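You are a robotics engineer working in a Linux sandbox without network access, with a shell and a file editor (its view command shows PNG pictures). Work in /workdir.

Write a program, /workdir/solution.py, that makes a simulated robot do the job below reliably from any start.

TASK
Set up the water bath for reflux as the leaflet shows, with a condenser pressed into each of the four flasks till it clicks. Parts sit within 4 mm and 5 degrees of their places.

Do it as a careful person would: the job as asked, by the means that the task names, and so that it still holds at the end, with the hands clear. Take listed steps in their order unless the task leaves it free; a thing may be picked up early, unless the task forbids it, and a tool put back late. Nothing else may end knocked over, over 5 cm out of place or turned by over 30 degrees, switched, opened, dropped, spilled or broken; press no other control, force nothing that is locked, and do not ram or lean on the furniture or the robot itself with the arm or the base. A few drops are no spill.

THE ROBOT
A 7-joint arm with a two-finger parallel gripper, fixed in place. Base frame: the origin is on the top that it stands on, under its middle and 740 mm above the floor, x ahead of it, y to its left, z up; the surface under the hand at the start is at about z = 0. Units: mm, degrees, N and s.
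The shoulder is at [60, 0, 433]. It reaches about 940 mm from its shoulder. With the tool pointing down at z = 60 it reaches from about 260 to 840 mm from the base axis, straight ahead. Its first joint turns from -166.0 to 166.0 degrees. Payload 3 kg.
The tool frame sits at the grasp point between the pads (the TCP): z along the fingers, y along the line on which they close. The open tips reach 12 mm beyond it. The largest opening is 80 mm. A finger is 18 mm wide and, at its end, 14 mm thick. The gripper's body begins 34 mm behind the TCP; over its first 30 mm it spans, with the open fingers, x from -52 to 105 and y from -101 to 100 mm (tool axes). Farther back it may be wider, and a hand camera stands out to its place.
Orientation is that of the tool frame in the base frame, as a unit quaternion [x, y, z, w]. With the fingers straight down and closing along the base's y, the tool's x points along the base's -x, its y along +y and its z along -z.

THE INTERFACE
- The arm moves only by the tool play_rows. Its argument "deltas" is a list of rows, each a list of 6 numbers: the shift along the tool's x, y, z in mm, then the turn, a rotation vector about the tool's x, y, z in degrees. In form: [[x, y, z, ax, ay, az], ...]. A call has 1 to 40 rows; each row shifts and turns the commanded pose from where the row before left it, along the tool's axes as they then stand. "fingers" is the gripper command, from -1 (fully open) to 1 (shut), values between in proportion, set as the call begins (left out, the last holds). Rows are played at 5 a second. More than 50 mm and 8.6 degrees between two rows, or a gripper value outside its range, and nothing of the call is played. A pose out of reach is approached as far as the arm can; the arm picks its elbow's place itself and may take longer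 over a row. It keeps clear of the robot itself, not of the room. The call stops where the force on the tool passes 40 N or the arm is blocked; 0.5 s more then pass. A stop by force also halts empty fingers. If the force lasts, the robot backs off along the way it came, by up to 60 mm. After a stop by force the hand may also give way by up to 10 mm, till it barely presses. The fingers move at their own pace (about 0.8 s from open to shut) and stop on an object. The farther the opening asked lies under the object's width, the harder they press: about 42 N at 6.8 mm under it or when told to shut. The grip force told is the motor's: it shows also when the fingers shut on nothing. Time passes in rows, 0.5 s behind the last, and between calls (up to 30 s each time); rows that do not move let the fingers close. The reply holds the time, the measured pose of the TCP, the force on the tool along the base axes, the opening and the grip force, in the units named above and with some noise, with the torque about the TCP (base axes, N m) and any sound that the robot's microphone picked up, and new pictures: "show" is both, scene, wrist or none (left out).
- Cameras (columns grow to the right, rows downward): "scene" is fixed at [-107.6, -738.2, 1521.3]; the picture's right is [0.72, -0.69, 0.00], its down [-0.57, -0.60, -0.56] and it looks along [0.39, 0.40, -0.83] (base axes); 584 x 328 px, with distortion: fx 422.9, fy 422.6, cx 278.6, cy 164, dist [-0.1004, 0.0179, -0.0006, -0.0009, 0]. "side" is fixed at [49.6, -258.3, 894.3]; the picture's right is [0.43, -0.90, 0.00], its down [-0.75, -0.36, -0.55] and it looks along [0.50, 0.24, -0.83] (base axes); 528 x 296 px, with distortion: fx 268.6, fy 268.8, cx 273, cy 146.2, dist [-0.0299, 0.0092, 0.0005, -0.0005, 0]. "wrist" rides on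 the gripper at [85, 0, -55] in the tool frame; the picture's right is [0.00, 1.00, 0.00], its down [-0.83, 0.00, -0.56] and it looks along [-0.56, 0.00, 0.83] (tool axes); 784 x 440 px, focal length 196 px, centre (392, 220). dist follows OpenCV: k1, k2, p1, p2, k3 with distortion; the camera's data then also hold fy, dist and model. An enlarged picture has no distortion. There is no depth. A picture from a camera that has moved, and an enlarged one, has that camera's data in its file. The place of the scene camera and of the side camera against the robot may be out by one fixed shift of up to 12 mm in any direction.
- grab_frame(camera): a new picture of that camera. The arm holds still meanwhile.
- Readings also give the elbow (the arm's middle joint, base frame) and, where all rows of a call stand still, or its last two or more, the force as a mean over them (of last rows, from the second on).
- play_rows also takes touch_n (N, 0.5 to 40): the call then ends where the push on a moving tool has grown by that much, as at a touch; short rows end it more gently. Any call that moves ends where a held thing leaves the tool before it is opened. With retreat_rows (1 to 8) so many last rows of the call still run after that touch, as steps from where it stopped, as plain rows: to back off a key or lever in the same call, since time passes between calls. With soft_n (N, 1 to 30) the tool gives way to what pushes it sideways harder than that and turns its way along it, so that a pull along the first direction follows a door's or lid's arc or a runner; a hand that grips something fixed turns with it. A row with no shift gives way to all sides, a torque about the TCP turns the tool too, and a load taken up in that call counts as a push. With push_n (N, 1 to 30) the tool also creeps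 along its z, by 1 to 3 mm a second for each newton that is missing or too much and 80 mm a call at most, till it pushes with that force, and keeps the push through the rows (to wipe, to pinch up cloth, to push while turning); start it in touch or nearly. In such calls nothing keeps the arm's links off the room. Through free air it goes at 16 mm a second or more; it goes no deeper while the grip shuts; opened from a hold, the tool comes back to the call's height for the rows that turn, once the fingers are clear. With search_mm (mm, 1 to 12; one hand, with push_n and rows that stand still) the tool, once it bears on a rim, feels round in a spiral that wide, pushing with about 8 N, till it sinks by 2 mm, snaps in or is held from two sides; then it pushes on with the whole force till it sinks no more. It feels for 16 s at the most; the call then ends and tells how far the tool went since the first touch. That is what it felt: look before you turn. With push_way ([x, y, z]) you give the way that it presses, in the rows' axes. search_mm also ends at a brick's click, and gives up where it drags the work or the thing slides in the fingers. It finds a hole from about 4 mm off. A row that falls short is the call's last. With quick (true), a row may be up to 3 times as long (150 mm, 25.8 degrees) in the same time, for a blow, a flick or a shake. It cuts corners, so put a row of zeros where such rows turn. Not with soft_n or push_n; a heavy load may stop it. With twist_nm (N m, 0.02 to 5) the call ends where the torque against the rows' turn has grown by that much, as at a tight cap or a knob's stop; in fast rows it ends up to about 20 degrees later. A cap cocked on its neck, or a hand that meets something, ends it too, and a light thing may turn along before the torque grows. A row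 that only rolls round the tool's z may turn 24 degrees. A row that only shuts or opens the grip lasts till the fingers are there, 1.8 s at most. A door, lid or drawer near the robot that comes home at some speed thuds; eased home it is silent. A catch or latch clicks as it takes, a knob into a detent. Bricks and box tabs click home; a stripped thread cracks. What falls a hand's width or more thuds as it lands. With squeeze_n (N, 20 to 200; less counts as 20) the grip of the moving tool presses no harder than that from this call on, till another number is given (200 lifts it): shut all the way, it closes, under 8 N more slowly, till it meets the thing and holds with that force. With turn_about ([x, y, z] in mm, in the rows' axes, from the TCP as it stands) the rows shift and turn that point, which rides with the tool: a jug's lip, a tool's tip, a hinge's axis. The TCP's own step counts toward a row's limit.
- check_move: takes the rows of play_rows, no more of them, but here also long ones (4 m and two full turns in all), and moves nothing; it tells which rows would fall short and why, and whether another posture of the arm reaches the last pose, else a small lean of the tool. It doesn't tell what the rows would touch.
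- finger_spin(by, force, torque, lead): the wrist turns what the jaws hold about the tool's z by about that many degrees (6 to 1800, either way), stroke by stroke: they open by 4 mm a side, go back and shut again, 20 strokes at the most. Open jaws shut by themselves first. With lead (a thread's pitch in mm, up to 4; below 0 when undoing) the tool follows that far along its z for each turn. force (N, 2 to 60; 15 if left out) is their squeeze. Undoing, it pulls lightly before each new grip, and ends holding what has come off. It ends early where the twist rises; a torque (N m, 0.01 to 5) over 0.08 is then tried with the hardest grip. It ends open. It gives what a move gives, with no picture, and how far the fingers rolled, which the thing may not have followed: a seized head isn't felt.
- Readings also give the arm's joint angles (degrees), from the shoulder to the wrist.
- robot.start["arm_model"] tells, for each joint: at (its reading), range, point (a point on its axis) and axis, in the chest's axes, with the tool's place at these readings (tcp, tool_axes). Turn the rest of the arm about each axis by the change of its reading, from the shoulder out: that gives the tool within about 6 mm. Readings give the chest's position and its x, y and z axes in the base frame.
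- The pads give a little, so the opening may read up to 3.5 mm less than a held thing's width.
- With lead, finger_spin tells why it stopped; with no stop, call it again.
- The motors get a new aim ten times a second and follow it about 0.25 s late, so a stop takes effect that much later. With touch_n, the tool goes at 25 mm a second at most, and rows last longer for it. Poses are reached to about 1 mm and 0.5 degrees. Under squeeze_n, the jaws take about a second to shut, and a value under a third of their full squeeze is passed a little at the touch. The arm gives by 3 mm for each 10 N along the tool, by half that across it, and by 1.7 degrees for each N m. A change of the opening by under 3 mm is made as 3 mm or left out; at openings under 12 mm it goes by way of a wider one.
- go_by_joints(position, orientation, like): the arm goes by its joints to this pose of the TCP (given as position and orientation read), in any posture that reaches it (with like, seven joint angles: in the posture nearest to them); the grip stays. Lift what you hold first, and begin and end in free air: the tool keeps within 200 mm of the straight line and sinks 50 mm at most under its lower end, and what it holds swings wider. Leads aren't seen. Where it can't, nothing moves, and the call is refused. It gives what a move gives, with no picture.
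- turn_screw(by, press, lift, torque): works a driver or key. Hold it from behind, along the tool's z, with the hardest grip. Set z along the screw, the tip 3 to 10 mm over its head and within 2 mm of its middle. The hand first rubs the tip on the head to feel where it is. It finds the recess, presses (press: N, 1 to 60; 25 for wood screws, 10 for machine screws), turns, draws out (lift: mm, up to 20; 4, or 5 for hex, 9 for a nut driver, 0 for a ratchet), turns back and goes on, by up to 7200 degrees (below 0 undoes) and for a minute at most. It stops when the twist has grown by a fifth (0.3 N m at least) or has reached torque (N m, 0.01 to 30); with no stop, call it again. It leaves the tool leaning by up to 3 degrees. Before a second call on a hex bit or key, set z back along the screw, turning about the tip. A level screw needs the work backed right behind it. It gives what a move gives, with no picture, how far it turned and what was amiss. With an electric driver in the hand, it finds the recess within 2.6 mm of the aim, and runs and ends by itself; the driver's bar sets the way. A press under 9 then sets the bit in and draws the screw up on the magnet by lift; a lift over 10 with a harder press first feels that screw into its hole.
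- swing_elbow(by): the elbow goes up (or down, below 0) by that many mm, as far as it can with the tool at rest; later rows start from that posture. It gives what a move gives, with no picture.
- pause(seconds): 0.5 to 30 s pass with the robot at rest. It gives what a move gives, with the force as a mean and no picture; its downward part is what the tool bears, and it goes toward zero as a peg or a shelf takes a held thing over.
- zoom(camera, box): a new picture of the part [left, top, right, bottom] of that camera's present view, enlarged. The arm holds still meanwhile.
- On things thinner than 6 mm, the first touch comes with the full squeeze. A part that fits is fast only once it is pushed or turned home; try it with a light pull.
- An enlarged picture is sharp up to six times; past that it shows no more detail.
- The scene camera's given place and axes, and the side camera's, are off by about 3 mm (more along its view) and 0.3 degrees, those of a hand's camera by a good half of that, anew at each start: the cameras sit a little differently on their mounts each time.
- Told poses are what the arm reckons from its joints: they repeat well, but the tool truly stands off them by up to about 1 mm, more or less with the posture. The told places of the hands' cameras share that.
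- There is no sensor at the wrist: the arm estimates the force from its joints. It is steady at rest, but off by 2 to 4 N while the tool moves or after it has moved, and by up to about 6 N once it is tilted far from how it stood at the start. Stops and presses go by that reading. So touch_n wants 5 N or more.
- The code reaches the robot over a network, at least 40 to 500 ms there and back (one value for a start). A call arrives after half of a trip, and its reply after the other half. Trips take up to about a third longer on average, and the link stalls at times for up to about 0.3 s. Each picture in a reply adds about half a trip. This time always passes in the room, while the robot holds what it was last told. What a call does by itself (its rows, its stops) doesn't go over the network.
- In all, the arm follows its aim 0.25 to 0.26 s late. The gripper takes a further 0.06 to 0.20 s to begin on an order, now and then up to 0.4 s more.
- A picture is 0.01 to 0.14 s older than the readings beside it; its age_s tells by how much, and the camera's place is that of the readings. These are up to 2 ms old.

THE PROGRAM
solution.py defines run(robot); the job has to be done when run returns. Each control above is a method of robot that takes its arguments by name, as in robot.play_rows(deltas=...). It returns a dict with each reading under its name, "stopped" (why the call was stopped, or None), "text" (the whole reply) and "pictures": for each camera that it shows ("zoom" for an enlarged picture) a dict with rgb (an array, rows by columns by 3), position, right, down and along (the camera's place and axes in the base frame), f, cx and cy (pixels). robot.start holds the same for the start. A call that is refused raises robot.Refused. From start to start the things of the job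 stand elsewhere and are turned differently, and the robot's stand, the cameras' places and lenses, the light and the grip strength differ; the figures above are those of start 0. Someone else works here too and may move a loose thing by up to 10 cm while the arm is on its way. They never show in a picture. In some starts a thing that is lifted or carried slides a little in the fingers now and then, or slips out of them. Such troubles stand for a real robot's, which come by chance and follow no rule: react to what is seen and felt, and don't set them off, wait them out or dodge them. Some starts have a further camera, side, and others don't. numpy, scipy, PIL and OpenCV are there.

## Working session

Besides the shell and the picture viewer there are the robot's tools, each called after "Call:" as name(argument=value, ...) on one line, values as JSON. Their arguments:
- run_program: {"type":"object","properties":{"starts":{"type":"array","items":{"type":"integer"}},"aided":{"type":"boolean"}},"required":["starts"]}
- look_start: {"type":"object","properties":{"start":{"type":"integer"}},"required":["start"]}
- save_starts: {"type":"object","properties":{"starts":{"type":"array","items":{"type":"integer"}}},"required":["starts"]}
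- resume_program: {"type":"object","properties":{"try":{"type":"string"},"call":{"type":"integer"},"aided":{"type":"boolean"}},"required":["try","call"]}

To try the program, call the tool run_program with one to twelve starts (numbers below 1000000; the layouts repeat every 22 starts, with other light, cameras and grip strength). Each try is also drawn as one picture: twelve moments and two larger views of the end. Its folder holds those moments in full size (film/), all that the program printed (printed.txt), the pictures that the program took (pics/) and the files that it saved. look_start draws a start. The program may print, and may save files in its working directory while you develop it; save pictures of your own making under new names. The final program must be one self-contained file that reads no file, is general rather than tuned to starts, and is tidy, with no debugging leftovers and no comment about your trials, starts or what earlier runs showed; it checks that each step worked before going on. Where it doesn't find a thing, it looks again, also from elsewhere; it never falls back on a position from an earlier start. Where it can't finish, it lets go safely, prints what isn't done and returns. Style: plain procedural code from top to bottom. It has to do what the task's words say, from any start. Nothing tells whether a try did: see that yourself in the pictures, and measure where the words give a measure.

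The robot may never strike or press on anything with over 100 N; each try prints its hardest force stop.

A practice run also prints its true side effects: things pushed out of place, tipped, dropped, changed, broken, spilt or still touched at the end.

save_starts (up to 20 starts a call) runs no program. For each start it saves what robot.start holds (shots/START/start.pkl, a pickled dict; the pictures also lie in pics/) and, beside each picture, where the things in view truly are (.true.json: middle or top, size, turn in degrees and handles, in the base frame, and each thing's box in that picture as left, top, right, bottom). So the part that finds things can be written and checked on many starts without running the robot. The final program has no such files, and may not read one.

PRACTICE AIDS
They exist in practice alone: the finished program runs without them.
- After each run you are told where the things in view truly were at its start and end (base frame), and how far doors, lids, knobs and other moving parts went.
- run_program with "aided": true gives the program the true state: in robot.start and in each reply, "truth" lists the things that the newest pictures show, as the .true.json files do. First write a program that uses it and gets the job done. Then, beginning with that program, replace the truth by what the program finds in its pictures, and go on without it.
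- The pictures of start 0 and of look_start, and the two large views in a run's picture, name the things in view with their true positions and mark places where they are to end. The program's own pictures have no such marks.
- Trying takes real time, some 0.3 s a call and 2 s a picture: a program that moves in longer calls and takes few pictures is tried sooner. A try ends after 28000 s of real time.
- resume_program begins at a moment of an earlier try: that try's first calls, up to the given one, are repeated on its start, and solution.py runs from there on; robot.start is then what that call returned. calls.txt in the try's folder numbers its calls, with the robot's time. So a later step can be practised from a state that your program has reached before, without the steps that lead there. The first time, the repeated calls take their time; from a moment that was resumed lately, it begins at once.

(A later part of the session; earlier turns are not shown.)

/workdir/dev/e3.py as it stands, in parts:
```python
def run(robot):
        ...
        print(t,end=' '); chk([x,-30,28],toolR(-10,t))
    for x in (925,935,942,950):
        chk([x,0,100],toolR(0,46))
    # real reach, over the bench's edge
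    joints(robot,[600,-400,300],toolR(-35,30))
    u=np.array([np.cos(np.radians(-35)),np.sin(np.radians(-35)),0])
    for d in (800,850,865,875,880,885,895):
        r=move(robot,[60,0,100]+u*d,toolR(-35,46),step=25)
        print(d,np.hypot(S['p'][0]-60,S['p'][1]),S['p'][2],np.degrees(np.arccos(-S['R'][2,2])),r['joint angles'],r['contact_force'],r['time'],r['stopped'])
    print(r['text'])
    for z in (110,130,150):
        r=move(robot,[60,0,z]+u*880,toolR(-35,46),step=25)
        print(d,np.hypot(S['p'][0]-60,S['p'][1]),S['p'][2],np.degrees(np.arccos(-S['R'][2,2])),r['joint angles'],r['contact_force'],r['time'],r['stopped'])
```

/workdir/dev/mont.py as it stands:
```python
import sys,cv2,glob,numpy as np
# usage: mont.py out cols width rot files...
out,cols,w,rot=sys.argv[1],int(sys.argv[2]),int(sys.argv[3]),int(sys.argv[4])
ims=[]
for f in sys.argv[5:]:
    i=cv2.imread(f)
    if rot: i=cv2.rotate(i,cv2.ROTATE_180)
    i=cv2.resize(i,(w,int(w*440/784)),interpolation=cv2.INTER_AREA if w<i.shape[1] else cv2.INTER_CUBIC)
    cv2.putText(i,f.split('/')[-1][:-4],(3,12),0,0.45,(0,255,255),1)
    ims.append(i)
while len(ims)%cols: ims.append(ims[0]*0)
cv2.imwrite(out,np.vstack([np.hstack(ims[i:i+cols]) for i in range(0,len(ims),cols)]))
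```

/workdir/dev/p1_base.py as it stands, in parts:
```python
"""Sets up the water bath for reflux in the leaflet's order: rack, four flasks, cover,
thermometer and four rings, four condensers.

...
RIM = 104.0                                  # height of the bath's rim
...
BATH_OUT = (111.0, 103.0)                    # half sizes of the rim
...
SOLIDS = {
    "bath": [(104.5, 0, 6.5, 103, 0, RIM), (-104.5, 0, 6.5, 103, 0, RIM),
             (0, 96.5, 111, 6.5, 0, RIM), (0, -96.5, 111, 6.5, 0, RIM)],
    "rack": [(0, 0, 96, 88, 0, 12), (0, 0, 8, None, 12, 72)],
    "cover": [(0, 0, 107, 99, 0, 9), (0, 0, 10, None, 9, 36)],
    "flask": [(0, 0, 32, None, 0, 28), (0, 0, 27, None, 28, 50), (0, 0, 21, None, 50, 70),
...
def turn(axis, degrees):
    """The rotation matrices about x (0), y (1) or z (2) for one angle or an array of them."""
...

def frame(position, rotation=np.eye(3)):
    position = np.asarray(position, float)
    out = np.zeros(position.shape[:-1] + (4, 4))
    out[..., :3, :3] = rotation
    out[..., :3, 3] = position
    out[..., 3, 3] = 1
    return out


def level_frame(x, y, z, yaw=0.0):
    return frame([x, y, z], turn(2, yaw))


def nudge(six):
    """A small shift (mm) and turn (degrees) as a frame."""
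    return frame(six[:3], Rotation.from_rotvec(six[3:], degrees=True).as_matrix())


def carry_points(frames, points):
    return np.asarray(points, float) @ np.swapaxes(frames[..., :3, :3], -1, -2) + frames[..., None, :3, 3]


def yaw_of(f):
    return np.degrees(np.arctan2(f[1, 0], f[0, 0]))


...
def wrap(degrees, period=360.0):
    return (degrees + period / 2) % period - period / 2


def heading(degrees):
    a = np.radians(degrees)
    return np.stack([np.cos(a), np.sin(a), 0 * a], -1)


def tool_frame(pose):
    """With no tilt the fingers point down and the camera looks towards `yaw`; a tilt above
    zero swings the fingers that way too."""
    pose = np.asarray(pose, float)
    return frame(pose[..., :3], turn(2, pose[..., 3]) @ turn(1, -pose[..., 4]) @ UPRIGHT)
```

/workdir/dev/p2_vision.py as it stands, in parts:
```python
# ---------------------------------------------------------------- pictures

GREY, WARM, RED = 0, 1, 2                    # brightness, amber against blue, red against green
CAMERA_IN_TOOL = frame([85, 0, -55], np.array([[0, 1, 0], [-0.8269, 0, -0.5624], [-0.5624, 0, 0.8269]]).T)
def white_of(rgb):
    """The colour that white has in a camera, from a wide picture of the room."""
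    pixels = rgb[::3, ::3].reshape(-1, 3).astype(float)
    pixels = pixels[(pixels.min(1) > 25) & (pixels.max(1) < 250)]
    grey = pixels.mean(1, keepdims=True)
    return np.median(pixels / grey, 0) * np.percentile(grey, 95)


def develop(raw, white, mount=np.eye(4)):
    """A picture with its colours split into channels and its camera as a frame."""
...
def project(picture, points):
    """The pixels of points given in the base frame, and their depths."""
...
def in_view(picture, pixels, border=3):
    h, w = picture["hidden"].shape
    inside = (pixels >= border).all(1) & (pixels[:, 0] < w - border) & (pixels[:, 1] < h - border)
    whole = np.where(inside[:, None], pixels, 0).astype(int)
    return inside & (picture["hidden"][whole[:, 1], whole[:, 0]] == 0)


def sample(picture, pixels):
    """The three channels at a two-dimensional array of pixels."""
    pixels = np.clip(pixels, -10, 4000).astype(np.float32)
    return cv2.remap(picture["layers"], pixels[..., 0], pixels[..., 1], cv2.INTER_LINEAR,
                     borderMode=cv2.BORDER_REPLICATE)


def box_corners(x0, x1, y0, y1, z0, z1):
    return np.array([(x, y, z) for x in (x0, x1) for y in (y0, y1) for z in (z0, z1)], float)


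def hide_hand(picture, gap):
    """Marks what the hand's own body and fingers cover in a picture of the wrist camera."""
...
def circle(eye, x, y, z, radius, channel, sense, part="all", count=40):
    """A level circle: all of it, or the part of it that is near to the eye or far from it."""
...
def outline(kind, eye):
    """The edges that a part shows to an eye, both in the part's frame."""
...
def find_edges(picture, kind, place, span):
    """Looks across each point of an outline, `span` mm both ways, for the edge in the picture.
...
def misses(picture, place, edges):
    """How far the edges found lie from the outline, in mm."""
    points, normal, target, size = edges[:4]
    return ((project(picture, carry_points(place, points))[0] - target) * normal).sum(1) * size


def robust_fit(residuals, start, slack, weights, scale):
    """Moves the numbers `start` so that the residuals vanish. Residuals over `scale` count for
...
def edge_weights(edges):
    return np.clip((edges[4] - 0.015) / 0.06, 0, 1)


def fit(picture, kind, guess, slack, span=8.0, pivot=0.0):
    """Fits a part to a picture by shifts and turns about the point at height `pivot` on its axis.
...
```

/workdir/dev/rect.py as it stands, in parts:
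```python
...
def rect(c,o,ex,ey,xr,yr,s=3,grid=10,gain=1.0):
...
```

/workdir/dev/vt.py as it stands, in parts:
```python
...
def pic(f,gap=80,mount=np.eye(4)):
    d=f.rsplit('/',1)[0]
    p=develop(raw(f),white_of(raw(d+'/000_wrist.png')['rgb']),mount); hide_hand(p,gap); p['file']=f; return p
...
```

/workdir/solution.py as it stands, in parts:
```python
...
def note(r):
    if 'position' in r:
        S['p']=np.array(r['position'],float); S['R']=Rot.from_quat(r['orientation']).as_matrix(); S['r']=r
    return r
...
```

```bash
cd /workdir; cat >> dev/p2_vision.py <<'E'
def refine(picture, kind, guess, span=8.0):
    """Fits a part that stands upright at a known height."""
    return fit(picture, kind, guess, [15, 15, 0, 0, 0, 0 if kind in ROUND else 6], span)


# ---------------------------------------------------------------- searching a picture

ROUND = ("flask", "ring", "condenser", "thermometer")
# For each kind: the height of its foot where it waits, the height at which it is searched for,
# the channel, the grid's pitch, and the share of its outline that has to agree.
SEARCH = {"bath": (0, RIM, GREY, 4, 0.55), "rack": (0, 6, GREY, 4, 0.5), "cover": (0, 9, GREY, 4, 0.55),
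          "holder": (0, 62, GREY, 4, 0.5), "ring": (0, 8, GREY, 3, 0.55), "flask": (0, 18, WARM, 3, 0.3),
          "condenser": (36, 68, WARM, 2, 0.4), "thermometer": (10, 72, RED, 2, 0.4)}


def pattern(kind):
    """The points of a part's pattern from above, and the ways in which its channel falls there."""
    radii = {"flask": 29, "condenser": 15, "thermometer": 9, "ring": 39}
    if kind in radii:
        out = heading(np.arange(0, 360, 7.5))[:, :2]
        return radii[kind] * out, -out if kind == "condenser" else out
    rows = outline(kind, np.array([0, 0, 1e5]))
    rows = rows[(rows[:, 9] == GREY) & ((rows[:, 2] < 10) | (kind != "rack"))]
    return rows[:, :2], rows[:, 6:8] * rows[:, 10:]


def sweep(picture, kind, centre, half, count):
    """The likeliest frames of a kind of part within `half` mm of a point."""
    foot, height, channel, pitch, _ = SEARCH[kind]
    points, falls = pattern(kind)
    k = int(np.hypot(*points.T).max() / pitch) + 2
    ticks = np.arange(-int(half / pitch) - k, int(half / pitch) + k + 1) * pitch
    x, y = np.meshgrid(centre[0] + ticks, centre[1] + ticks)
    pixels = project(picture, np.c_[x.ravel(), y.ravel(), np.full(x.size, height)])[0]
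    plan = cv2.GaussianBlur(sample(picture, pixels.reshape(x.shape + (2,)))[..., channel].copy(), (0, 0), 1.0)
    slope = -np.stack(np.gradient(plan)[::-1], -1) * in_view(picture, pixels).reshape(x.shape + (1,))
    slope = (slope / (np.linalg.norm(slope, axis=-1, keepdims=True) + 0.03)).astype(np.float32)
    yaws = [0.0] if kind in ROUND else np.arange(0, 180, 4.0)
    scores = []
    for yaw in yaws:
        spin = turn(2, yaw)[:2, :2]
        cells = np.rint(points @ spin.T / pitch).astype(int) + k
        kernel = np.zeros((2 * k + 1, 2 * k + 1, 2), np.float32)
        np.add.at(kernel, (cells[:, 1], cells[:, 0]), falls @ spin.T / len(points))
        scores.append(cv2.matchTemplate(slope, kernel, cv2.TM_CCORR))
    best, which = np.max(scores, 0), np.argmax(scores, 0)
    found = []
    for _ in range(count):
        row, column = np.unravel_index(best.argmax(), best.shape)
        if best[row, column] < 0.15:
            break
        found.append(level_frame(x[row + k, column + k], y[row + k, column + k], foot, yaws[which[row, column]]))
        cv2.circle(best, (int(column), int(row)), int(min(k, 30 / pitch)), 0, -1)
    return found


def detect(picture, kind, centre, half):
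    """The parts of one kind that a picture shows, as (score, frame), the surest first."""
    found = []
    for guess in sweep(picture, kind, centre, half, 8):
        turns = {"rack": (0, 90), "bath": (0, 90), "cover": (0, 90, 180, 270)}.get(kind, (0,))
        fits = [refine(picture, kind, guess @ level_frame(0, 0, 0, yaw)) for yaw in turns]
        place, score, shown = max(fits, key=lambda f: f[1])
        if score > SEARCH[kind][4] and shown > 0.6:
            found.append((score, place))
    kept = []
    for score, place in sorted(found, key=lambda f: -f[0]):
        if all(np.linalg.norm(place[:2, 3] - other[:2, 3]) > 1.5 * SOLIDS[kind][0][2] for _, other in kept):
            kept.append((score, place))
    return kept


def calibrate(pictures, bath):
    """Finds how the wrist camera sits on its mount, and the bath, from pictures of its rim."""
    places = [refine(picture, "bath", bath, 10.0) for picture in pictures]
    views = [(p, find_edges(p, "bath", f[0], 2.0)) for p, f in zip(pictures, places) if f[1] > 0.4]

    def residuals(x):
        return np.concatenate([misses(dict(p, camera=p["told"] @ nudge(x[:6])), bath @ nudge(x[6:]), e) for p, e in views])

    x = np.zeros(12)
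    weights = np.concatenate([edge_weights(e) for _, e in views])
    for scale in (30, 8, 3, 1.5, 0.8):
        x = robust_fit(residuals, x, [4, 4, 4, 0.6, 0.6, 0.6, 30, 30, 0, 0, 0, 10], weights, scale)
    return nudge(x[:6]), bath @ nudge(x[6:]), np.average(np.abs(residuals(x)) < 0.8, weights=weights)


def label_side(pictures, bath):
    """How much bluer the wall at the bath's -y is than the one at its +y."""
    blue = {-1: [0.0], 1: [0.0]}
    x, z = np.meshgrid(np.linspace(-80, 80, 17), np.linspace(30, 75, 7))
    for picture in pictures:
        eye = (np.linalg.inv(bath) @ picture["camera"])[:3, 3]
        side = 1 if eye[1] > 0 else -1
        pixels = project(picture, carry_points(bath, np.c_[x.ravel(), np.full(x.size, side * BATH_OUT[1]), z.ravel()]))[0]
        seen = in_view(picture, pixels)
        if abs(eye[1]) > BATH_OUT[1] + 40 and seen.sum() > 30:
            blue[side].append(-sample(picture, pixels[seen][None])[..., WARM].mean())
    return max(blue[-1]) - max(blue[1])


E
cat > dev/p3_arm.py <<'E'
# ---------------------------------------------------------------- the arm and what is in its way

SHOULDER = np.array([60.0, 0.0, 433.0])
LINKS = [(0, 333, 0), (0, 0, -90), (0, 316, 90), (82.5, 0, 90), (-82.5, 384, -90), (0, 0, 90), (88, 0, 90)]
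JOINT_SIGN = np.array([1, 1, 1, -1, 1, -1, 1])
JOINT_ZERO = np.array([0, 0, 0, 0, 0, 180, 45])
JOINT_LOW = np.array([-160, -95, -160, 31, -158, -29, -204])
JOINT_HIGH = np.array([160, 97, 160, 171, 158, 170, 114])
# Balls round the forearm and the wrist: the link, the middle in its frame, the radius.
ARM_BALLS = np.array([
    (3, 0, 0, 30, 62), (3, -82, 90, 0, 60), (4, 0, 0, -220, 62), (4, 0, 55, -170, 46), (4, 0, 80, -110, 34),
    (4, 0, 88, -55, 36), (4, 0, 0, 0, 57), (4, 0, 40, 0, 54), (4, 0, 80, 0, 53), (5, 44, 10, 0, 52),
    (5, 88, 0, 0, 50), (5, 88, 35, 0, 50), (6, 0, 0, 75, 47), (6, 40, 40, 82, 32), (6, 58, 58, 82, 28)], float)
# The robot's own stand, in the form of SOLIDS: the plate, its pedestal, the foot, the column, the pole.
STAND = [(-25, 38, 177, 170, 68, 100), (0, 0, 112, None, 0, 68), (5, 0, 105, 98, 100, 240),
         (60, 0, 76, None, 100, 500), (-150, 150, 35, None, 100, 1500)]


def link_frames(joints):
    """The frames of the seven links and of the tool, for an array of postures."""
    angles = joints * JOINT_SIGN + JOINT_ZERO
    frames = [level_frame(60, 0, 100)]
    for i, (a, d, twist) in enumerate(LINKS):
        fixed = frame([a, 0, 0], turn(0, twist)) @ level_frame(0, 0, d)
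        frames.append(frames[-1] @ fixed @ frame(np.zeros((len(joints), 3)), turn(2, angles[:, i])))
    return np.stack(frames[1:] + [frames[-1] @ level_frame(0, 0, 207, 135)], 1)


def solve_joints(joints, tools, rounds):
    """Moves each posture, as little as may be, till the tool is at its frame; tells which got there."""
    joints = np.clip(joints, JOINT_LOW, JOINT_HIGH).astype(float)
    for left in range(rounds, -1, -1):
        frames = link_frames(joints)
        tool = frames[:, 7]
        twist = Rotation.from_matrix(tools[:, :3, :3] @ np.swapaxes(tool[:, :3, :3], 1, 2)).as_rotvec()
        error = np.c_[tools[:, :3, 3] - tool[:, :3, 3], 200 * twist]
        there = np.linalg.norm(error, axis=1) < 0.7
        if not left or there.all():
            return joints, there
        axes = frames[:, :7, :3, 2] * JOINT_SIGN[:, None]
        slopes = np.concatenate([np.cross(axes, tool[:, None, :3, 3] - frames[:, :7, :3, 3]), 200 * axes], -1)
        for _ in range(2):
            pull = np.linalg.solve(np.swapaxes(slopes, 1, 2) @ slopes + 40 * np.eye(6), error[..., None])
            step = np.degrees(slopes @ pull)[..., 0]
            slopes = slopes * ~(((joints >= JOINT_HIGH) & (step > 0)) | ((joints <= JOINT_LOW) & (step < 0)))[..., None]
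        step *= np.minimum(1, 20 / (np.abs(step).max(1, keepdims=True) + 1e-9))
        joints = np.clip(joints + step, JOINT_LOW, JOINT_HIGH)


def bearing(points):
    """The direction of points from the shoulder."""
    return np.degrees(np.arctan2(points[..., 1], points[..., 0] - SHOULDER[0]))


def radius_of(points):
    return np.hypot(points[..., 0] - SHOULDER[0], points[..., 1])


def yaws_at(point, step):
    """The yaws that the wrist can take at a point."""
    return bearing(np.asarray(point, float)) + np.arange(-105, 196, step)


def postures(poses, swing=0.0):
    """Postures with the elbow up, swung to one side by about `swing`; and which poses they reach."""
    seeds = np.zeros((len(poses), 7))
    far = np.clip((radius_of(poses) - 300) / 550, 0, 1)
    seeds[:, 0] = bearing(poses) - 0.6 * swing * (1 - far)
    seeds[:, 1] = 5 + 55 * far
    seeds[:, 2] = swing
    seeds[:, 3] = 145 - 75 * far
    seeds[:, 4] = -swing * far
    seeds[:, 5] = 35
    seeds[:, 6] = bearing(poses) - poses[:, 3]
    return solve_joints(seeds, tool_frame(poses), 30)


def strain(joints):
    """A cost for postures that are twisted or near the ends of the joints."""
    room = np.minimum(joints - JOINT_LOW, JOINT_HIGH - joints)
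    return (np.maximum(1 - room / [15, 12, 15, 18, 30, 15, 20], 0) ** 2).sum(1) * 14 + np.abs(joints[:, [2, 4]]).sum(1) * 0.06


def block_points(x, y, z, pitch=9.0):
    """Points on the faces of a block, given by its ranges."""
    ticks = [np.linspace(a, b, int(np.ceil(abs(b - a) / pitch)) + 1) for a, b in (x, y, z)]
    points = np.stack(np.meshgrid(*ticks), -1).reshape(-1, 3)
    return points[np.isclose(points[..., None], np.array([x, y, z], float)).any((1, 2))]


def hand_points(gap):
    """Points on the hand, in the tool's frame: body, side box, camera with its bracket, fingers."""
    body = block_points((-1, 1), (-102, 102), (-34, -100))
    body = np.vstack([body, block_points((-0.5, 0.5), (-102, 102), (-34, -34))])
    body[:, 0] *= np.interp(-body[:, 2], [34, 100], [20, 32])
    camera = carry_points(CAMERA_IN_TOOL, block_points((-14, 14), (-14, 14), (-25, 0)))
    blocks = [body, block_points((-53, -31), (-16, 16), (-43, -80)), camera, block_points((30, 75), (-7, 7), (-70, -92), 14)]
    for s in (-1, 1):
        blocks.append(block_points((-9, 9), (s * gap / 2, s * (gap / 2 + 14)), (12, -8)))
        blocks.append(block_points((-10, 10), (s * (gap / 2 + 6), s * (gap / 2 + 26)), (-17, -34)))
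    return np.vstack(blocks)


def part_points(kind):
    """Points on a part, in its own frame."""
    points = []
    for x, y, a, b, foot, top in SOLIDS[kind]:
        if b is None:
            points += [heading(np.arange(0, 360, 30.0)) * a + [x, y, z] for z in np.linspace(foot, top, int((top - foot) / 15) + 2)]
        else:
            points.append(block_points((x - a, x + a), (y - b, y + b), (foot, top), 12.0))
    return np.vstack(points)


def solids_of(things, stand=True):
    """The solids of some things, as (frame, solid)."""
    solids = [(np.eye(4), solid) for solid in STAND] if stand else []
    return solids + [(thing["place"], solid) for thing in things for solid in SOLIDS[thing["kind"]]]


def clearance(points, solids, radii=0.0, enough=40.0):
    """For each set of points or balls (sets x points x 3), its least distance to the solids."""
    flat = points.reshape(-1, 3)
    radii = np.broadcast_to(radii, points.shape[:2]).ravel()
    least = np.full(len(flat), enough)
    low = flat[:, 2] - radii
    for place, (x, y, a, b, foot, top) in solids:
        middle = place[:3, 3] + place[:3, :3] @ [x, y, (foot + top) / 2]
        size = np.hypot(a, b or 0) + (top - foot) / 2 * abs(1 - place[2, 2] ** 2) ** 0.5 + enough + radii.max()
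        near = np.flatnonzero(low < middle[2] + (top - foot) / 2 + a * abs(1 - place[2, 2] ** 2) ** 0.5 + enough)
        near = near[(np.abs(flat[near, :2] - middle[:2]) < size).all(1)]
        local = np.abs((flat[near] - middle) @ place[:3, :3])
        if b is None:
            out = np.c_[np.hypot(local[:, 0], local[:, 1]) - a, local[:, 2] - (top - foot) / 2]
        else:
            out = local - [a, b, (top - foot) / 2]
        distance = np.linalg.norm(np.maximum(out, 0), axis=1) + np.minimum(out.max(1), 0)
        least[near] = np.minimum(least[near], distance - radii[near])
    return least.reshape(points.shape[:2]).min(1)


def hand_clearance(poses, gap, solids):
    return clearance(carry_points(tool_frame(poses), hand_points(gap)), solids)


def arm_clearance(joints, solids):
    frames = link_frames(joints)[:, ARM_BALLS[:, 0].astype(int)]
    middles = (frames[..., :3, :3] @ ARM_BALLS[:, 1:4, None])[..., 0] + frames[..., :3, 3]
    return clearance(middles, solids, ARM_BALLS[:, 4])


def along(waypoints, step, turn_step):
    """Poses along straight legs between waypoints, without the first."""
    poses = []
    for a, b in zip(waypoints, waypoints[1:]):
        a, b = np.asarray(a, float), np.asarray(b, float)
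        n = int(max(np.linalg.norm(b[:3] - a[:3]) / step, np.linalg.norm(b[3:] - a[3:]) / turn_step)) + 1
        poses.append(np.linspace(a, b, n + 1)[1:])
    return np.vstack(poses)


def follow(joints, waypoints):
    """The postures that the arm takes along a way, or None where it cannot follow."""
    taken = [np.asarray(joints, float)]
    for pose in along(waypoints, 40, 12):
        solved, there = solve_joints(taken[-1][None], tool_frame(pose[None]), 8)
        if not there[0] or np.abs(solved[0] - taken[-1]).max() > 35:
            return None
        taken.append(solved[0])
    return np.array(taken)


def raised(pose, by):
    return np.asarray(pose, float) + [0, 0, by, 0, 0]


E
cat > dev/p4_move.py <<'E'
# ---------------------------------------------------------------- moving and looking

HIGH = 385.0                                 # the fingers clear everything from this height on


class Trouble(Exception):
    """A step has not worked."""


def heed(job, reply):
    job["reply"] = reply
    job["tool"] = frame(reply["position"], Rotation.from_quat(reply["orientation"]).as_matrix())
    job["joints"] = np.array(reply["joint angles"], float)
    return reply


def true_pose(job):
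    """The pose that the hand is at, with its yaw counted as the wrist has turned."""
    tool = job["tool"]
    yaw = np.degrees(np.arctan2(-tool[0, 1], tool[1, 1]))
    near = job["pose"][3] if "pose" in job else bearing(tool[:3, 3]) - job["joints"][6]
    return np.r_[tool[:3, 3], near + wrap(yaw - near), np.degrees(np.arctan2(tool[:3, 2] @ heading(yaw), -tool[2, 2]))]


def rows_along(start, poses):
    frames = [start] + list(tool_frame(poses))
    steps = [np.linalg.inv(a) @ b for a, b in zip(frames, frames[1:])]
    return [np.r_[s[:3, 3], Rotation.from_matrix(s[:3, :3]).as_rotvec(degrees=True)].tolist() for s in steps]


def travel(job, waypoints, speed=200.0, **options):
    """Moves the hand through waypoints. Returns why it was stopped, or None."""
    poses = along([job["pose"]] + list(waypoints), speed / 5, min(7.5, speed / 12))
    for first in range(0, len(poses), 40):
        batch = poses[first:first + 40]
        reply = heed(job, job["robot"].play_rows(deltas=rows_along(job["aim"], batch), **options))
        job["pose"], job["aim"] = batch[-1], tool_frame(batch[-1])
        if reply["stopped"] or np.linalg.norm(job["tool"][:3, 3] - batch[-1, :3]) > 12:
            job["pose"], job["aim"] = true_pose(job), job["tool"]
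            return reply["stopped"] or "the arm fell short"
    return None


def glide(job, waypoints, speed=200.0, **options):
    """Moves the hand through free air."""
    stopped = travel(job, waypoints, speed, **options)
    if stopped:
        raise Trouble(stopped)


def swing_to(job, pose, joints):
    """Goes from one high pose to another by the joints."""
    tool = tool_frame(pose)
    try:
        reply = heed(job, job["robot"].go_by_joints(position=tool[:3, 3].tolist(), like=np.asarray(joints).tolist(),
                                                    orientation=Rotation.from_matrix(tool[:3, :3]).as_quat().tolist()))
    except job["robot"].Refused as why:
        raise Trouble(str(why))
    job["pose"], job["aim"] = np.array(pose, float), tool
    if reply["stopped"]:
        job["pose"], job["aim"] = true_pose(job), job["tool"]
        raise Trouble(reply["stopped"])


def snap(job, points=None, zoom=1.0):
    """A picture from the wrist camera: the whole view, or enlarged as far as shows the points."""
    if points is None:
        raw = job["robot"].grab_frame(camera="wrist")["pictures"]["wrist"]
    else:
        lens = job["lens"]
        pixels = project(dict(lens, camera=job["tool"] @ CAMERA_IN_TOOL @ job["mount"]), np.asarray(points, float))[0]
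        whole = np.array(lens["hidden"].shape[::-1], float)
        low, high = np.clip(pixels.min(0) - 4, 0, whole), np.clip(pixels.max(0) + 4, 0, whole)
        half = whole / 2 * np.clip(((high - low) / whole).max(), 1 / 6, 0.95 / zoom)
        middle = np.clip((low + high) / 2, half, whole - half)
        raw = job["robot"].zoom(camera="wrist", box=np.r_[middle - half, middle + half].tolist())["pictures"]["zoom"]
    picture = develop(raw, job["white"], job["mount"])
    hide_hand(picture, job["reply"]["finger_gap"])
    return picture


def patch(point, half):
    return box_corners(-half, half, -half, half, 0, 0) + point


def view(job, target, slant, yaw=None, height=HIGH):
    """Takes the camera to where it sees a point `slant` degrees from the vertical, looking
    towards `yaw` if that is given and can be done."""
    yaws, tilts, slants = (a.ravel() for a in np.meshgrid(yaws_at(target, 15), [0, -12, -24, 12], slant + np.array([0, 10, 20, -12])))
    poses = np.c_[np.zeros((len(yaws), 2)), np.full(len(yaws), height), yaws, tilts]
    eyes = (tool_frame(poses) @ CAMERA_IN_TOOL)[:, :3, 3]
    back = (eyes[:, 2] - target[2]) * np.tan(np.radians(slants))
    poses[:, :2] = (target - back[:, None] * heading(yaws) - eyes)[:, :2]
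    joints, there = postures(poses)
    cost = strain(joints) + np.abs(tilts) * 0.2 + np.abs(slants - slant) * 0.5
    cost += np.maximum(np.abs(slants - tilts - 22) - 14, 0)
    cost += np.abs(joints - job["joints"]).max(1) * 0.04 if yaw is None else np.abs(wrap(yaws - yaw)) * 0.5
    there &= hand_clearance(poses, 80, solids_of([])) > 20
    for i in np.flatnonzero(there)[np.argsort(cost[there])][:4]:
        try:
            swing_to(job, poses[i], joints[i])
            return heed(job, job["robot"].pause(seconds=0.5))
        except Trouble:
            continue
    raise Trouble("no place to look from is in reach")


E
cat > dev/t1.py <<'E'
def run(robot):
    first = robot.start["pictures"]["wrist"]
    job = {"robot": robot, "mount": np.eye(4), "white": white_of(first["rgb"]), "things": []}
    job["lens"] = develop(first, job["white"])
    heed(job, robot.start)
    job["pose"], job["aim"] = true_pose(job), job["tool"]
    glide(job, [np.r_[job["pose"][:2], HIGH, job["pose"][3:]]])
    import time
    ahead = bearing(job["pose"])
    for side in (0, 45, -45, 90, -90):
        middle = SHOULDER * [1, 1, 0] + 520 * heading(ahead + side)
        view(job, middle, 15, ahead + side, 480)
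        t=time.time()
        found = detect(snap(job), "bath", middle, 400)
        print(side,[(round(s,2),p[:2,3].round(1),round(yaw_of(p),1)) for s,p in found],time.time()-t)
        if found: break
    bath = found[0][1]
    top = bath[:3, 3] + [0, 0, RIM]
    pictures = []
    for k, slant in ((0, 30), (90, 30), (180, 30), (270, 30)):
        view(job, top, slant, yaw_of(bath) + k)
        pictures.append(snap(job, patch(top, 130)))
        if k in (0,180):
            here = job["pose"]
            low = np.r_[top[:2]+heading(here[3])[:2]*0, 270, here[3], -10]
            glide(job,[low]); heed(job, robot.pause(seconds=0.5))
            pictures.append(snap(job, patch(top, 130)))
            glide(job,[here])
    job["mount"], bath, agree = calibrate(pictures, bath)
    blue = label_side(pictures, bath)
    if blue<0: bath=bath@level_frame(0,0,0,180)
    print('BATH',bath[:3,3].round(2).tolist(),round(yaw_of(bath),2),agree,blue,job["mount"][:3,3].round(2),Rotation.from_matrix(job["mount"][:3,:3]).as_rotvec(degrees=True).round(2))
    np.save('cal.npy',np.array([job["mount"],bath]))
    for x,y in ((-260,0),(290,0),(290,-120),(0,-190)):
        t=carry_points(bath,[[x,y,0]])[0]
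        view(job,t,22)
        snap(job,patch(t,230))
E
cat dev/p1_base.py dev/p2_vision.py dev/p3_arm.py dev/p4_move.py dev/t1.py > solution.py
cat > dev/m6.py <<'E'
exec(open('/workdir/dev/vt.py').read())
import time
for s in range(22):
    p=pic(f'shots/{s}/pics/000_wrist.png'); t=time.time()
    f=detect(p,'bath',p['camera'][:3,3]+[150,0,0],450)
    print(s,[(round(float(a),2),b[:2,3].round(),round(yaw_of(b))) for a,b in f],round(time.time()-t,1))
E
python3 dev/m6.py
```

```text
0 [(0.6, array([511.,  80.]), 0)] 0.4
1 [(0.87, array([305., 417.]), 45)] 0.4
2 [] 0.3
3 [(0.71, array([511.,  80.]), 0)] 0.3
4 [(0.61, array([ 507., -120.]), 89)] 0.3
5 [] 0.3
6 [(0.73, array([509.,  79.]), 0)] 0.3
7 [(0.8, array([509.,  80.]), 0)] 0.3
8 [(0.65, array([510.,  83.]), 0), (0.62, array([711., 113.]), 91)] 0.4
9 [] 0.3
10 [(0.74, array([512.,  80.]), 0), (0.56, array([491.,  80.]), 0)] 0.3
11 [] 0.3
12 [(0.57, array([513.,  83.]), 0)] 0.3
13 [] 0.3
14 [] 0.4
15 [(0.77, array([509., 133.]), 0)] 0.3
16 [(0.81, array([505.,  80.]), 0)] 0.3
17 [(0.88, array([ 290., -474.]), 135)] 0.4
18 [] 0.4
19 [(0.86, array([513.,  82.]), 0)] 0.3
20 [(0.68, array([ 510., -124.]), 0)] 0.3
21 [(0.8, array([511.,  81.]), 0)] 0.3
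```

Call:
run_program(starts=[1,4,5,11,13,17])

```text
start 1: the program ran to its end; ended at 56 s after 36 calls; force stops 0; side effects: none; picture: runs/009_start1/film.png
truly, at the start (base frame, mm): flask rack middle [56.0, 318.0, 36.0], turned 51.0 degrees; bath cover middle [239.0, 156.0, 18.0], turned 47.0 degrees; reflux flask middle [456.0, 473.0, 55.0], turned -108.0 degrees; cover ring middle [404.0, 248.0, 12.0], turned -141.0 degrees; reflux flask middle [515.0, 586.0, 55.0], turned -99.0 degrees; cover ring middle [464.0, 327.0, 12.0], turned -135.0 degrees; reflux flask middle [614.0, 661.0, 55.0], turned -140.0 degrees; cover ring middle [570.0, 401.0, 12.0], turned -134.0 degrees; reflux flask middle [724.0, 564.0, 55.0], turned -145.0 degrees; cover ring middle [638.0, 483.0, 12.0], turned -144.0 degrees; bath thermometer middle [466.0, 710.0, 101.0], turned -155.0 degrees; air condenser middle [280.0, 625.0, 124.0], turned -155.0 degrees; air condenser middle [325.0, 645.0, 124.0], turned -155.0 degrees; air condenser middle [371.0, 666.0, 124.0], turned -155.0 degrees; air condenser middle [416.0, 687.0, 124.0], turned -155.0 degrees; leaflet middle [86.0, 673.0, 133.0], turned 43.0 degrees
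truly, at the end (base frame, mm): flask rack middle [56.0, 318.0, 36.0], turned 51.0 degrees; bath cover middle [239.0, 156.0, 18.0], turned 47.0 degrees; reflux flask middle [456.0, 473.0, 55.0], turned -108.0 degrees; cover ring middle [404.0, 248.0, 12.0], turned -141.0 degrees; reflux flask middle [515.0, 586.0, 55.0], turned -99.0 degrees; cover ring middle [464.0, 327.0, 12.0], turned -135.0 degrees; reflux flask middle [614.0, 661.0, 55.0], turned -140.0 degrees; cover ring middle [570.0, 401.0, 12.0], turned -134.0 degrees; reflux flask middle [724.0, 564.0, 55.0], turned -145.0 degrees; cover ring middle [638.0, 483.0, 12.0], turned -144.0 degrees; bath thermometer middle [466.0, 710.0, 101.0], turned -155.0 degrees; air condenser middle [280.0, 625.0, 124.0], turned -155.0 degrees; air condenser middle [325.0, 645.0, 124.0], turned -155.0 degrees; air condenser middle [371.0, 666.0, 124.0], turned -155.0 degrees; air condenser middle [416.0, 687.0, 124.0], turned -155.0 degrees
0 [(np.float64(0.77), array([302.8, 417.8]), np.float64(44.9))] 1.7508461475372314
BATH [304.14, 417.38, 0.0] 45.08 0.7747799406827298 0.12120387 [-0.95 -0.27  1.08] [ 0.05  0.03 -0.23]

start 4: the program ran to its end; ended at 63 s after 36 calls; force stops 0; side effects: none; picture: runs/009_start4/film.png
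truly, at the start (base frame, mm): flask rack middle [308.0, -34.0, 36.0], turned 1.0 degrees; bath cover middle [216.0, -252.0, 18.0], turned -2.0 degrees; reflux flask middle [676.0, -176.0, 55.0], turned 170.0 degrees; cover ring middle [437.0, -296.0, 12.0], turned 155.0 degrees; reflux flask middle [783.0, -164.0, 55.0], turned -169.0 degrees; cover ring middle [571.0, -271.0, 12.0], turned -176.0 degrees; reflux flask middle [900.0, -184.0, 55.0], turned -177.0 degrees; cover ring middle [681.0, -311.0, 12.0], turned -173.0 degrees; reflux flask middle [892.0, -295.0, 55.0], turned -159.0 degrees; cover ring middle [793.0, -309.0, 12.0], turned 176.0 degrees; bath thermometer middle [900.0, -43.0, 101.0], turned -175.0 degrees; air condenser middle [696.0, -61.0, 124.0], turned -175.0 degrees; air condenser middle [746.0, -57.0, 124.0], turned -175.0 degrees; air condenser middle [795.0, -52.0, 124.0], turned -175.0 degrees; air condenser middle [845.0, -48.0, 124.0], turned -175.0 degrees
truly, at the end (base frame, mm): flask rack middle [308.0, -34.0, 36.0], turned 1.0 degrees; bath cover middle [216.0, -252.0, 18.0], turned -2.0 degrees; reflux flask middle [676.0, -176.0, 55.0], turned 170.0 degrees; cover ring middle [437.0, -296.0, 12.0], turned 155.0 degrees; reflux flask middle [783.0, -164.0, 55.0], turned -169.0 degrees; cover ring middle [571.0, -271.0, 12.0], turned -176.0 degrees; reflux flask middle [900.0, -184.0, 55.0], turned -177.0 degrees; cover ring middle [681.0, -311.0, 12.0], turned -173.0 degrees; reflux flask middle [892.0, -295.0, 55.0], turned -159.0 degrees; cover ring middle [793.0, -309.0, 12.0], turned 176.0 degrees; bath thermometer middle [900.0, -43.0, 101.0], turned -175.0 degrees; air condenser middle [696.0, -61.0, 124.0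], turned -175.0 degrees; air condenser middle [746.0, -57.0, 124.0], turned -175.0 degrees; air condenser middle [795.0, -52.0, 124.0], turned -175.0 degrees; air condenser middle [845.0, -48.0, 124.0], turned -175.0 degrees
0 [(np.float64(0.66), array([ 517.9, -120.3]), np.float64(0.2))] 1.685720682144165
BATH [510.59, -118.63, 0.0] -0.12 0.845876981208173 0.1143832 [ 0.83 -1.25  4.21] [ 0.19 -0.05 -0.11]

start 5: the program ran to its end; ended at 50 s after 36 calls; force stops 0; side effects: none; picture: runs/009_start5/film.png
truly, at the start (base frame, mm): flask rack middle [255.0, 190.0, 36.0], turned 3.0 degrees; bath cover middle [236.0, -30.0, 18.0], turned 0.0 degrees; reflux flask middle [668.0, 5.0, 55.0], turned 162.0 degrees; cover ring middle [415.0, -112.0, 12.0], turned -171.0 degrees; reflux flask middle [779.0, -7.0, 55.0], turned 180.0 degrees; cover ring middle [540.0, -79.0, 12.0], turned 170.0 degrees; reflux flask middle [916.0, 6.0, 55.0], turned -169.0 degrees; cover ring middle [664.0, -117.0, 12.0], turned -171.0 degrees; reflux flask middle [889.0, -89.0, 55.0], turned 165.0 degrees; cover ring middle [767.0, -98.0, 12.0], turned 174.0 degrees; bath thermometer middle [861.0, 130.0, 101.0], turned 161.0 degrees; air condenser middle [668.0, 197.0, 124.0], turned 161.0 degrees; air condenser middle [715.0, 180.0, 124.0], turned 161.0 degrees; air condenser middle [762.0, 164.0, 124.0], turned 161.0 degrees; air condenser middle [810.0, 148.0, 124.0], turned 161.0 degrees; leaflet middle [419.0, 418.0, 133.0], turned -1.0 degrees
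truly, at the end (base frame, mm): flask rack middle [255.0, 190.0, 36.0], turned 3.0 degrees; bath cover middle [236.0, -30.0, 18.0], turned 0.0 degrees; reflux flask middle [668.0, 5.0, 55.0], turned 162.0 degrees; cover ring middle [415.0, -112.0, 12.0], turned -171.0 degrees; reflux flask middle [779.0, -7.0, 55.0], turned 180.0 degrees; cover ring middle [540.0, -79.0, 12.0], turned 170.0 degrees; reflux flask middle [916.0, 6.0, 55.0], turned -169.0 degrees; cover ring middle [664.0, -117.0, 12.0], turned -171.0 degrees; reflux flask middle [889.0, -89.0, 55.0], turned 165.0 degrees; cover ring middle [767.0, -98.0, 12.0], turned 174.0 degrees; bath thermometer middle [861.0, 130.0, 101.0], turned 161.0 degrees; air condenser middle [668.0, 197.0, 124.0], turned 161.0 degrees; air condenser middle [715.0, 180.0, 124.0], turned 161.0 degrees; air condenser middle [762.0, 164.0, 124.0], turned 161.0 degrees; air condenser middle [810.0, 148.0, 124.0], turned 161.0 degrees
0 [(np.float64(0.62), array([510.2,  79.7]), np.float64(-0.0))] 1.317824363708496
BATH [509.08, 78.3, 0.0] 0.09 0.7964193208330524 0.08667124 [ 0.43 -2.39  3.31] [-0.16 -0.09 -0.1 ]

start 11: the program ran to its end; ended at 56 s after 36 calls; force stops 0; side effects: none; picture: runs/009_start11/film.png
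truly, at the start (base frame, mm): flask rack middle [67.0, -824.0, 36.0], turned 94.0 degrees; bath cover middle [308.0, -787.0, 18.0], turned 92.0 degrees; reflux flask middle [162.0, -392.0, 55.0], turned -119.0 degrees; cover ring middle [320.0, -614.0, 12.0], turned -90.0 degrees; reflux flask middle [159.0, -269.0, 55.0], turned -84.0 degrees; cover ring middle [327.0, -498.0, 12.0], turned -86.0 degrees; reflux flask middle [225.0, -147.0, 55.0], turned -101.0 degrees; cover ring middle [360.0, -381.0, 12.0], turned -107.0 degrees; reflux flask middle [363.0, -181.0, 55.0], turned -92.0 degrees; cover ring middle [347.0, -269.0, 12.0], turned -90.0 degrees; bath thermometer middle [58.0, -192.0, 101.0], turned -89.0 degrees; air condenser middle [61.0, -397.0, 124.0], turned -89.0 degrees; air condenser middle [60.0, -347.0, 124.0], turned -89.0 degrees; air condenser middle [60.0, -297.0, 124.0], turned -89.0 degrees; air condenser middle [59.0, -247.0, 124.0], turned -89.0 degrees
truly, at the end (base frame, mm): flask rack middle [67.0, -824.0, 36.0], turned 94.0 degrees; bath cover middle [308.0, -787.0, 18.0], turned 92.0 degrees; reflux flask middle [162.0, -392.0, 55.0], turned -119.0 degrees; cover ring middle [320.0, -614.0, 12.0], turned -90.0 degrees; reflux flask middle [159.0, -269.0, 55.0], turned -84.0 degrees; cover ring middle [327.0, -498.0, 12.0], turned -86.0 degrees; reflux flask middle [225.0, -147.0, 55.0], turned -101.0 degrees; cover ring middle [360.0, -381.0, 12.0], turned -107.0 degrees; reflux flask middle [363.0, -181.0, 55.0], turned -92.0 degrees; cover ring middle [347.0, -269.0, 12.0], turned -90.0 degrees; bath thermometer middle [58.0, -192.0, 101.0], turned -89.0 degrees; air condenser middle [61.0, -397.0, 124.0], turned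 -89.0 degrees; air condenser middle [60.0, -347.0, 124.0], turned -89.0 degrees; air condenser middle [60.0, -297.0, 124.0], turned -89.0 degrees; air condenser middle [59.0, -247.0, 124.0], turned -89.0 degrees
0 [(np.float64(0.72), array([ 166.8, -540.4]), np.float64(90.2))] 1.6150660514831543
BATH [169.54, -540.02, 0.0] 89.8 0.760942202411109 0.09789384 [0.46 0.58 1.91] [0.13 0.13 0.11]

start 13: the program ran to its end; ended at 57 s after 36 calls; force stops 0; side effects: none; picture: runs/009_start13/film.png
truly, at the start (base frame, mm): flask rack middle [51.0, -821.0, 36.0], turned 86.0 degrees; bath cover middle [274.0, -796.0, 18.0], turned 96.0 degrees; reflux flask middle [236.0, -378.0, 55.0], turned -62.0 degrees; cover ring middle [341.0, -611.0, 12.0], turned -97.0 degrees; reflux flask middle [215.0, -262.0, 55.0], turned -101.0 degrees; cover ring middle [345.0, -492.0, 12.0], turned -72.0 degrees; reflux flask middle [220.0, -119.0, 55.0], turned -98.0 degrees; cover ring middle [355.0, -368.0, 12.0], turned -84.0 degrees; reflux flask middle [355.0, -126.0, 55.0], turned -69.0 degrees; cover ring middle [341.0, -242.0, 12.0], turned -81.0 degrees; bath thermometer middle [104.0, -184.0, 101.0], turned -113.0 degrees; air condenser middle [25.0, -373.0, 124.0], turned -113.0 degrees; air condenser middle [44.0, -327.0, 124.0], turned -113.0 degrees; air condenser middle [64.0, -281.0, 124.0], turned -113.0 degrees; air condenser middle [83.0, -235.0, 124.0], turned -113.0 degrees
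truly, at the end (base frame, mm): flask rack middle [51.0, -821.0, 36.0], turned 86.0 degrees; bath cover middle [274.0, -796.0, 18.0], turned 96.0 degrees; reflux flask middle [236.0, -378.0, 55.0], turned -62.0 degrees; cover ring middle [341.0, -611.0, 12.0], turned -97.0 degrees; reflux flask middle [215.0, -262.0, 55.0], turned -101.0 degrees; cover ring middle [345.0, -492.0, 12.0], turned -72.0 degrees; reflux flask middle [220.0, -119.0, 55.0], turned -98.0 degrees; cover ring middle [355.0, -368.0, 12.0], turned -84.0 degrees; reflux flask middle [355.0, -126.0, 55.0], turned -69.0 degrees; cover ring middle [341.0, -242.0, 12.0], turned -81.0 degrees; bath thermometer middle [104.0, -184.0, 101.0], turned -113.0 degrees; air condenser middle [25.0, -373.0, 124.0], turned -113.0 degrees; air condenser middle [44.0, -327.0, 124.0], turned -113.0 degrees; air condenser middle [64.0, -281.0, 124.0], turned -113.0 degrees; air condenser middle [83.0, -235.0, 124.0], turned -113.0 degrees
0 [(np.float64(0.81), array([ 171.6, -542.2]), np.float64(89.9))] 1.6758735179901123
BATH [170.1, -540.56, 0.0] 90.24 0.8908031413141848 0.09528911 [-1.28 -0.05 -1.89] [ 0.18  0.29 -0.22]

start 17: the program ran to its end; ended at 53 s after 36 calls; force stops 0; side effects: none; picture: runs/009_start17/film.png
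truly, at the start (base frame, mm): flask rack middle [426.0, -741.0, 36.0], turned 135.0 degrees; bath cover middle [563.0, -546.0, 18.0], turned 134.0 degrees; reflux flask middle [204.0, -328.0, 55.0], turned -25.0 degrees; cover ring middle [438.0, -398.0, 12.0], turned -45.0 degrees; reflux flask middle [97.0, -306.0, 55.0], turned -41.0 degrees; cover ring middle [372.0, -308.0, 12.0], turned -54.0 degrees; reflux flask middle [55.0, -226.0, 55.0], turned -48.0 degrees; cover ring middle [292.0, -236.0, 12.0], turned -49.0 degrees; reflux flask middle [223.0, -175.0, 55.0], turned -21.0 degrees; cover ring middle [190.0, -241.0, 12.0], turned -81.0 degrees; bath thermometer middle [-67.0, -292.0, 101.0], turned -55.0 degrees; air condenser middle [50.0, -460.0, 124.0], turned -55.0 degrees; air condenser middle [22.0, -419.0, 124.0], turned -55.0 degrees; air condenser middle [-7.0, -378.0, 124.0], turned -55.0 degrees; air condenser middle [-35.0, -337.0, 124.0], turned -55.0 degrees; condenser holder middle [-10.0, -374.0, 31.0], turned 125.0 degrees
truly, at the end (base frame, mm): flask rack middle [426.0, -741.0, 36.0], turned 135.0 degrees; bath cover middle [563.0, -546.0, 18.0], turned 134.0 degrees; reflux flask middle [204.0, -328.0, 55.0], turned -25.0 degrees; cover ring middle [438.0, -398.0, 12.0], turned -45.0 degrees; reflux flask middle [97.0, -306.0, 55.0], turned -41.0 degrees; cover ring middle [372.0, -308.0, 12.0], turned -54.0 degrees; reflux flask middle [55.0, -226.0, 55.0], turned -48.0 degrees; cover ring middle [292.0, -236.0, 12.0], turned -49.0 degrees; reflux flask middle [223.0, -175.0, 55.0], turned -21.0 degrees; cover ring middle [190.0, -241.0, 12.0], turned -81.0 degrees; bath thermometer middle [-67.0, -292.0, 101.0], turned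 -55.0 degrees; air condenser middle [50.0, -460.0, 124.0], turned -55.0 degrees; air condenser middle [22.0, -419.0, 124.0], turned -55.0 degrees; air condenser middle [-7.0, -378.0, 124.0], turned -55.0 degrees; air condenser middle [-35.0, -337.0, 124.0], turned -55.0 degrees
0 [(np.float64(0.92), array([ 288.8, -474.4]), np.float64(135.3)), (np.float64(0.56), array([ 306.9, -492.3]), np.float64(135.4))] 0.9348475933074951
BATH [290.09, -473.59, 0.0] 135.06 0.8772858867850926 0.12971729 [1.73 1.75 0.54] [ 0.21 -0.14  0.16]
```

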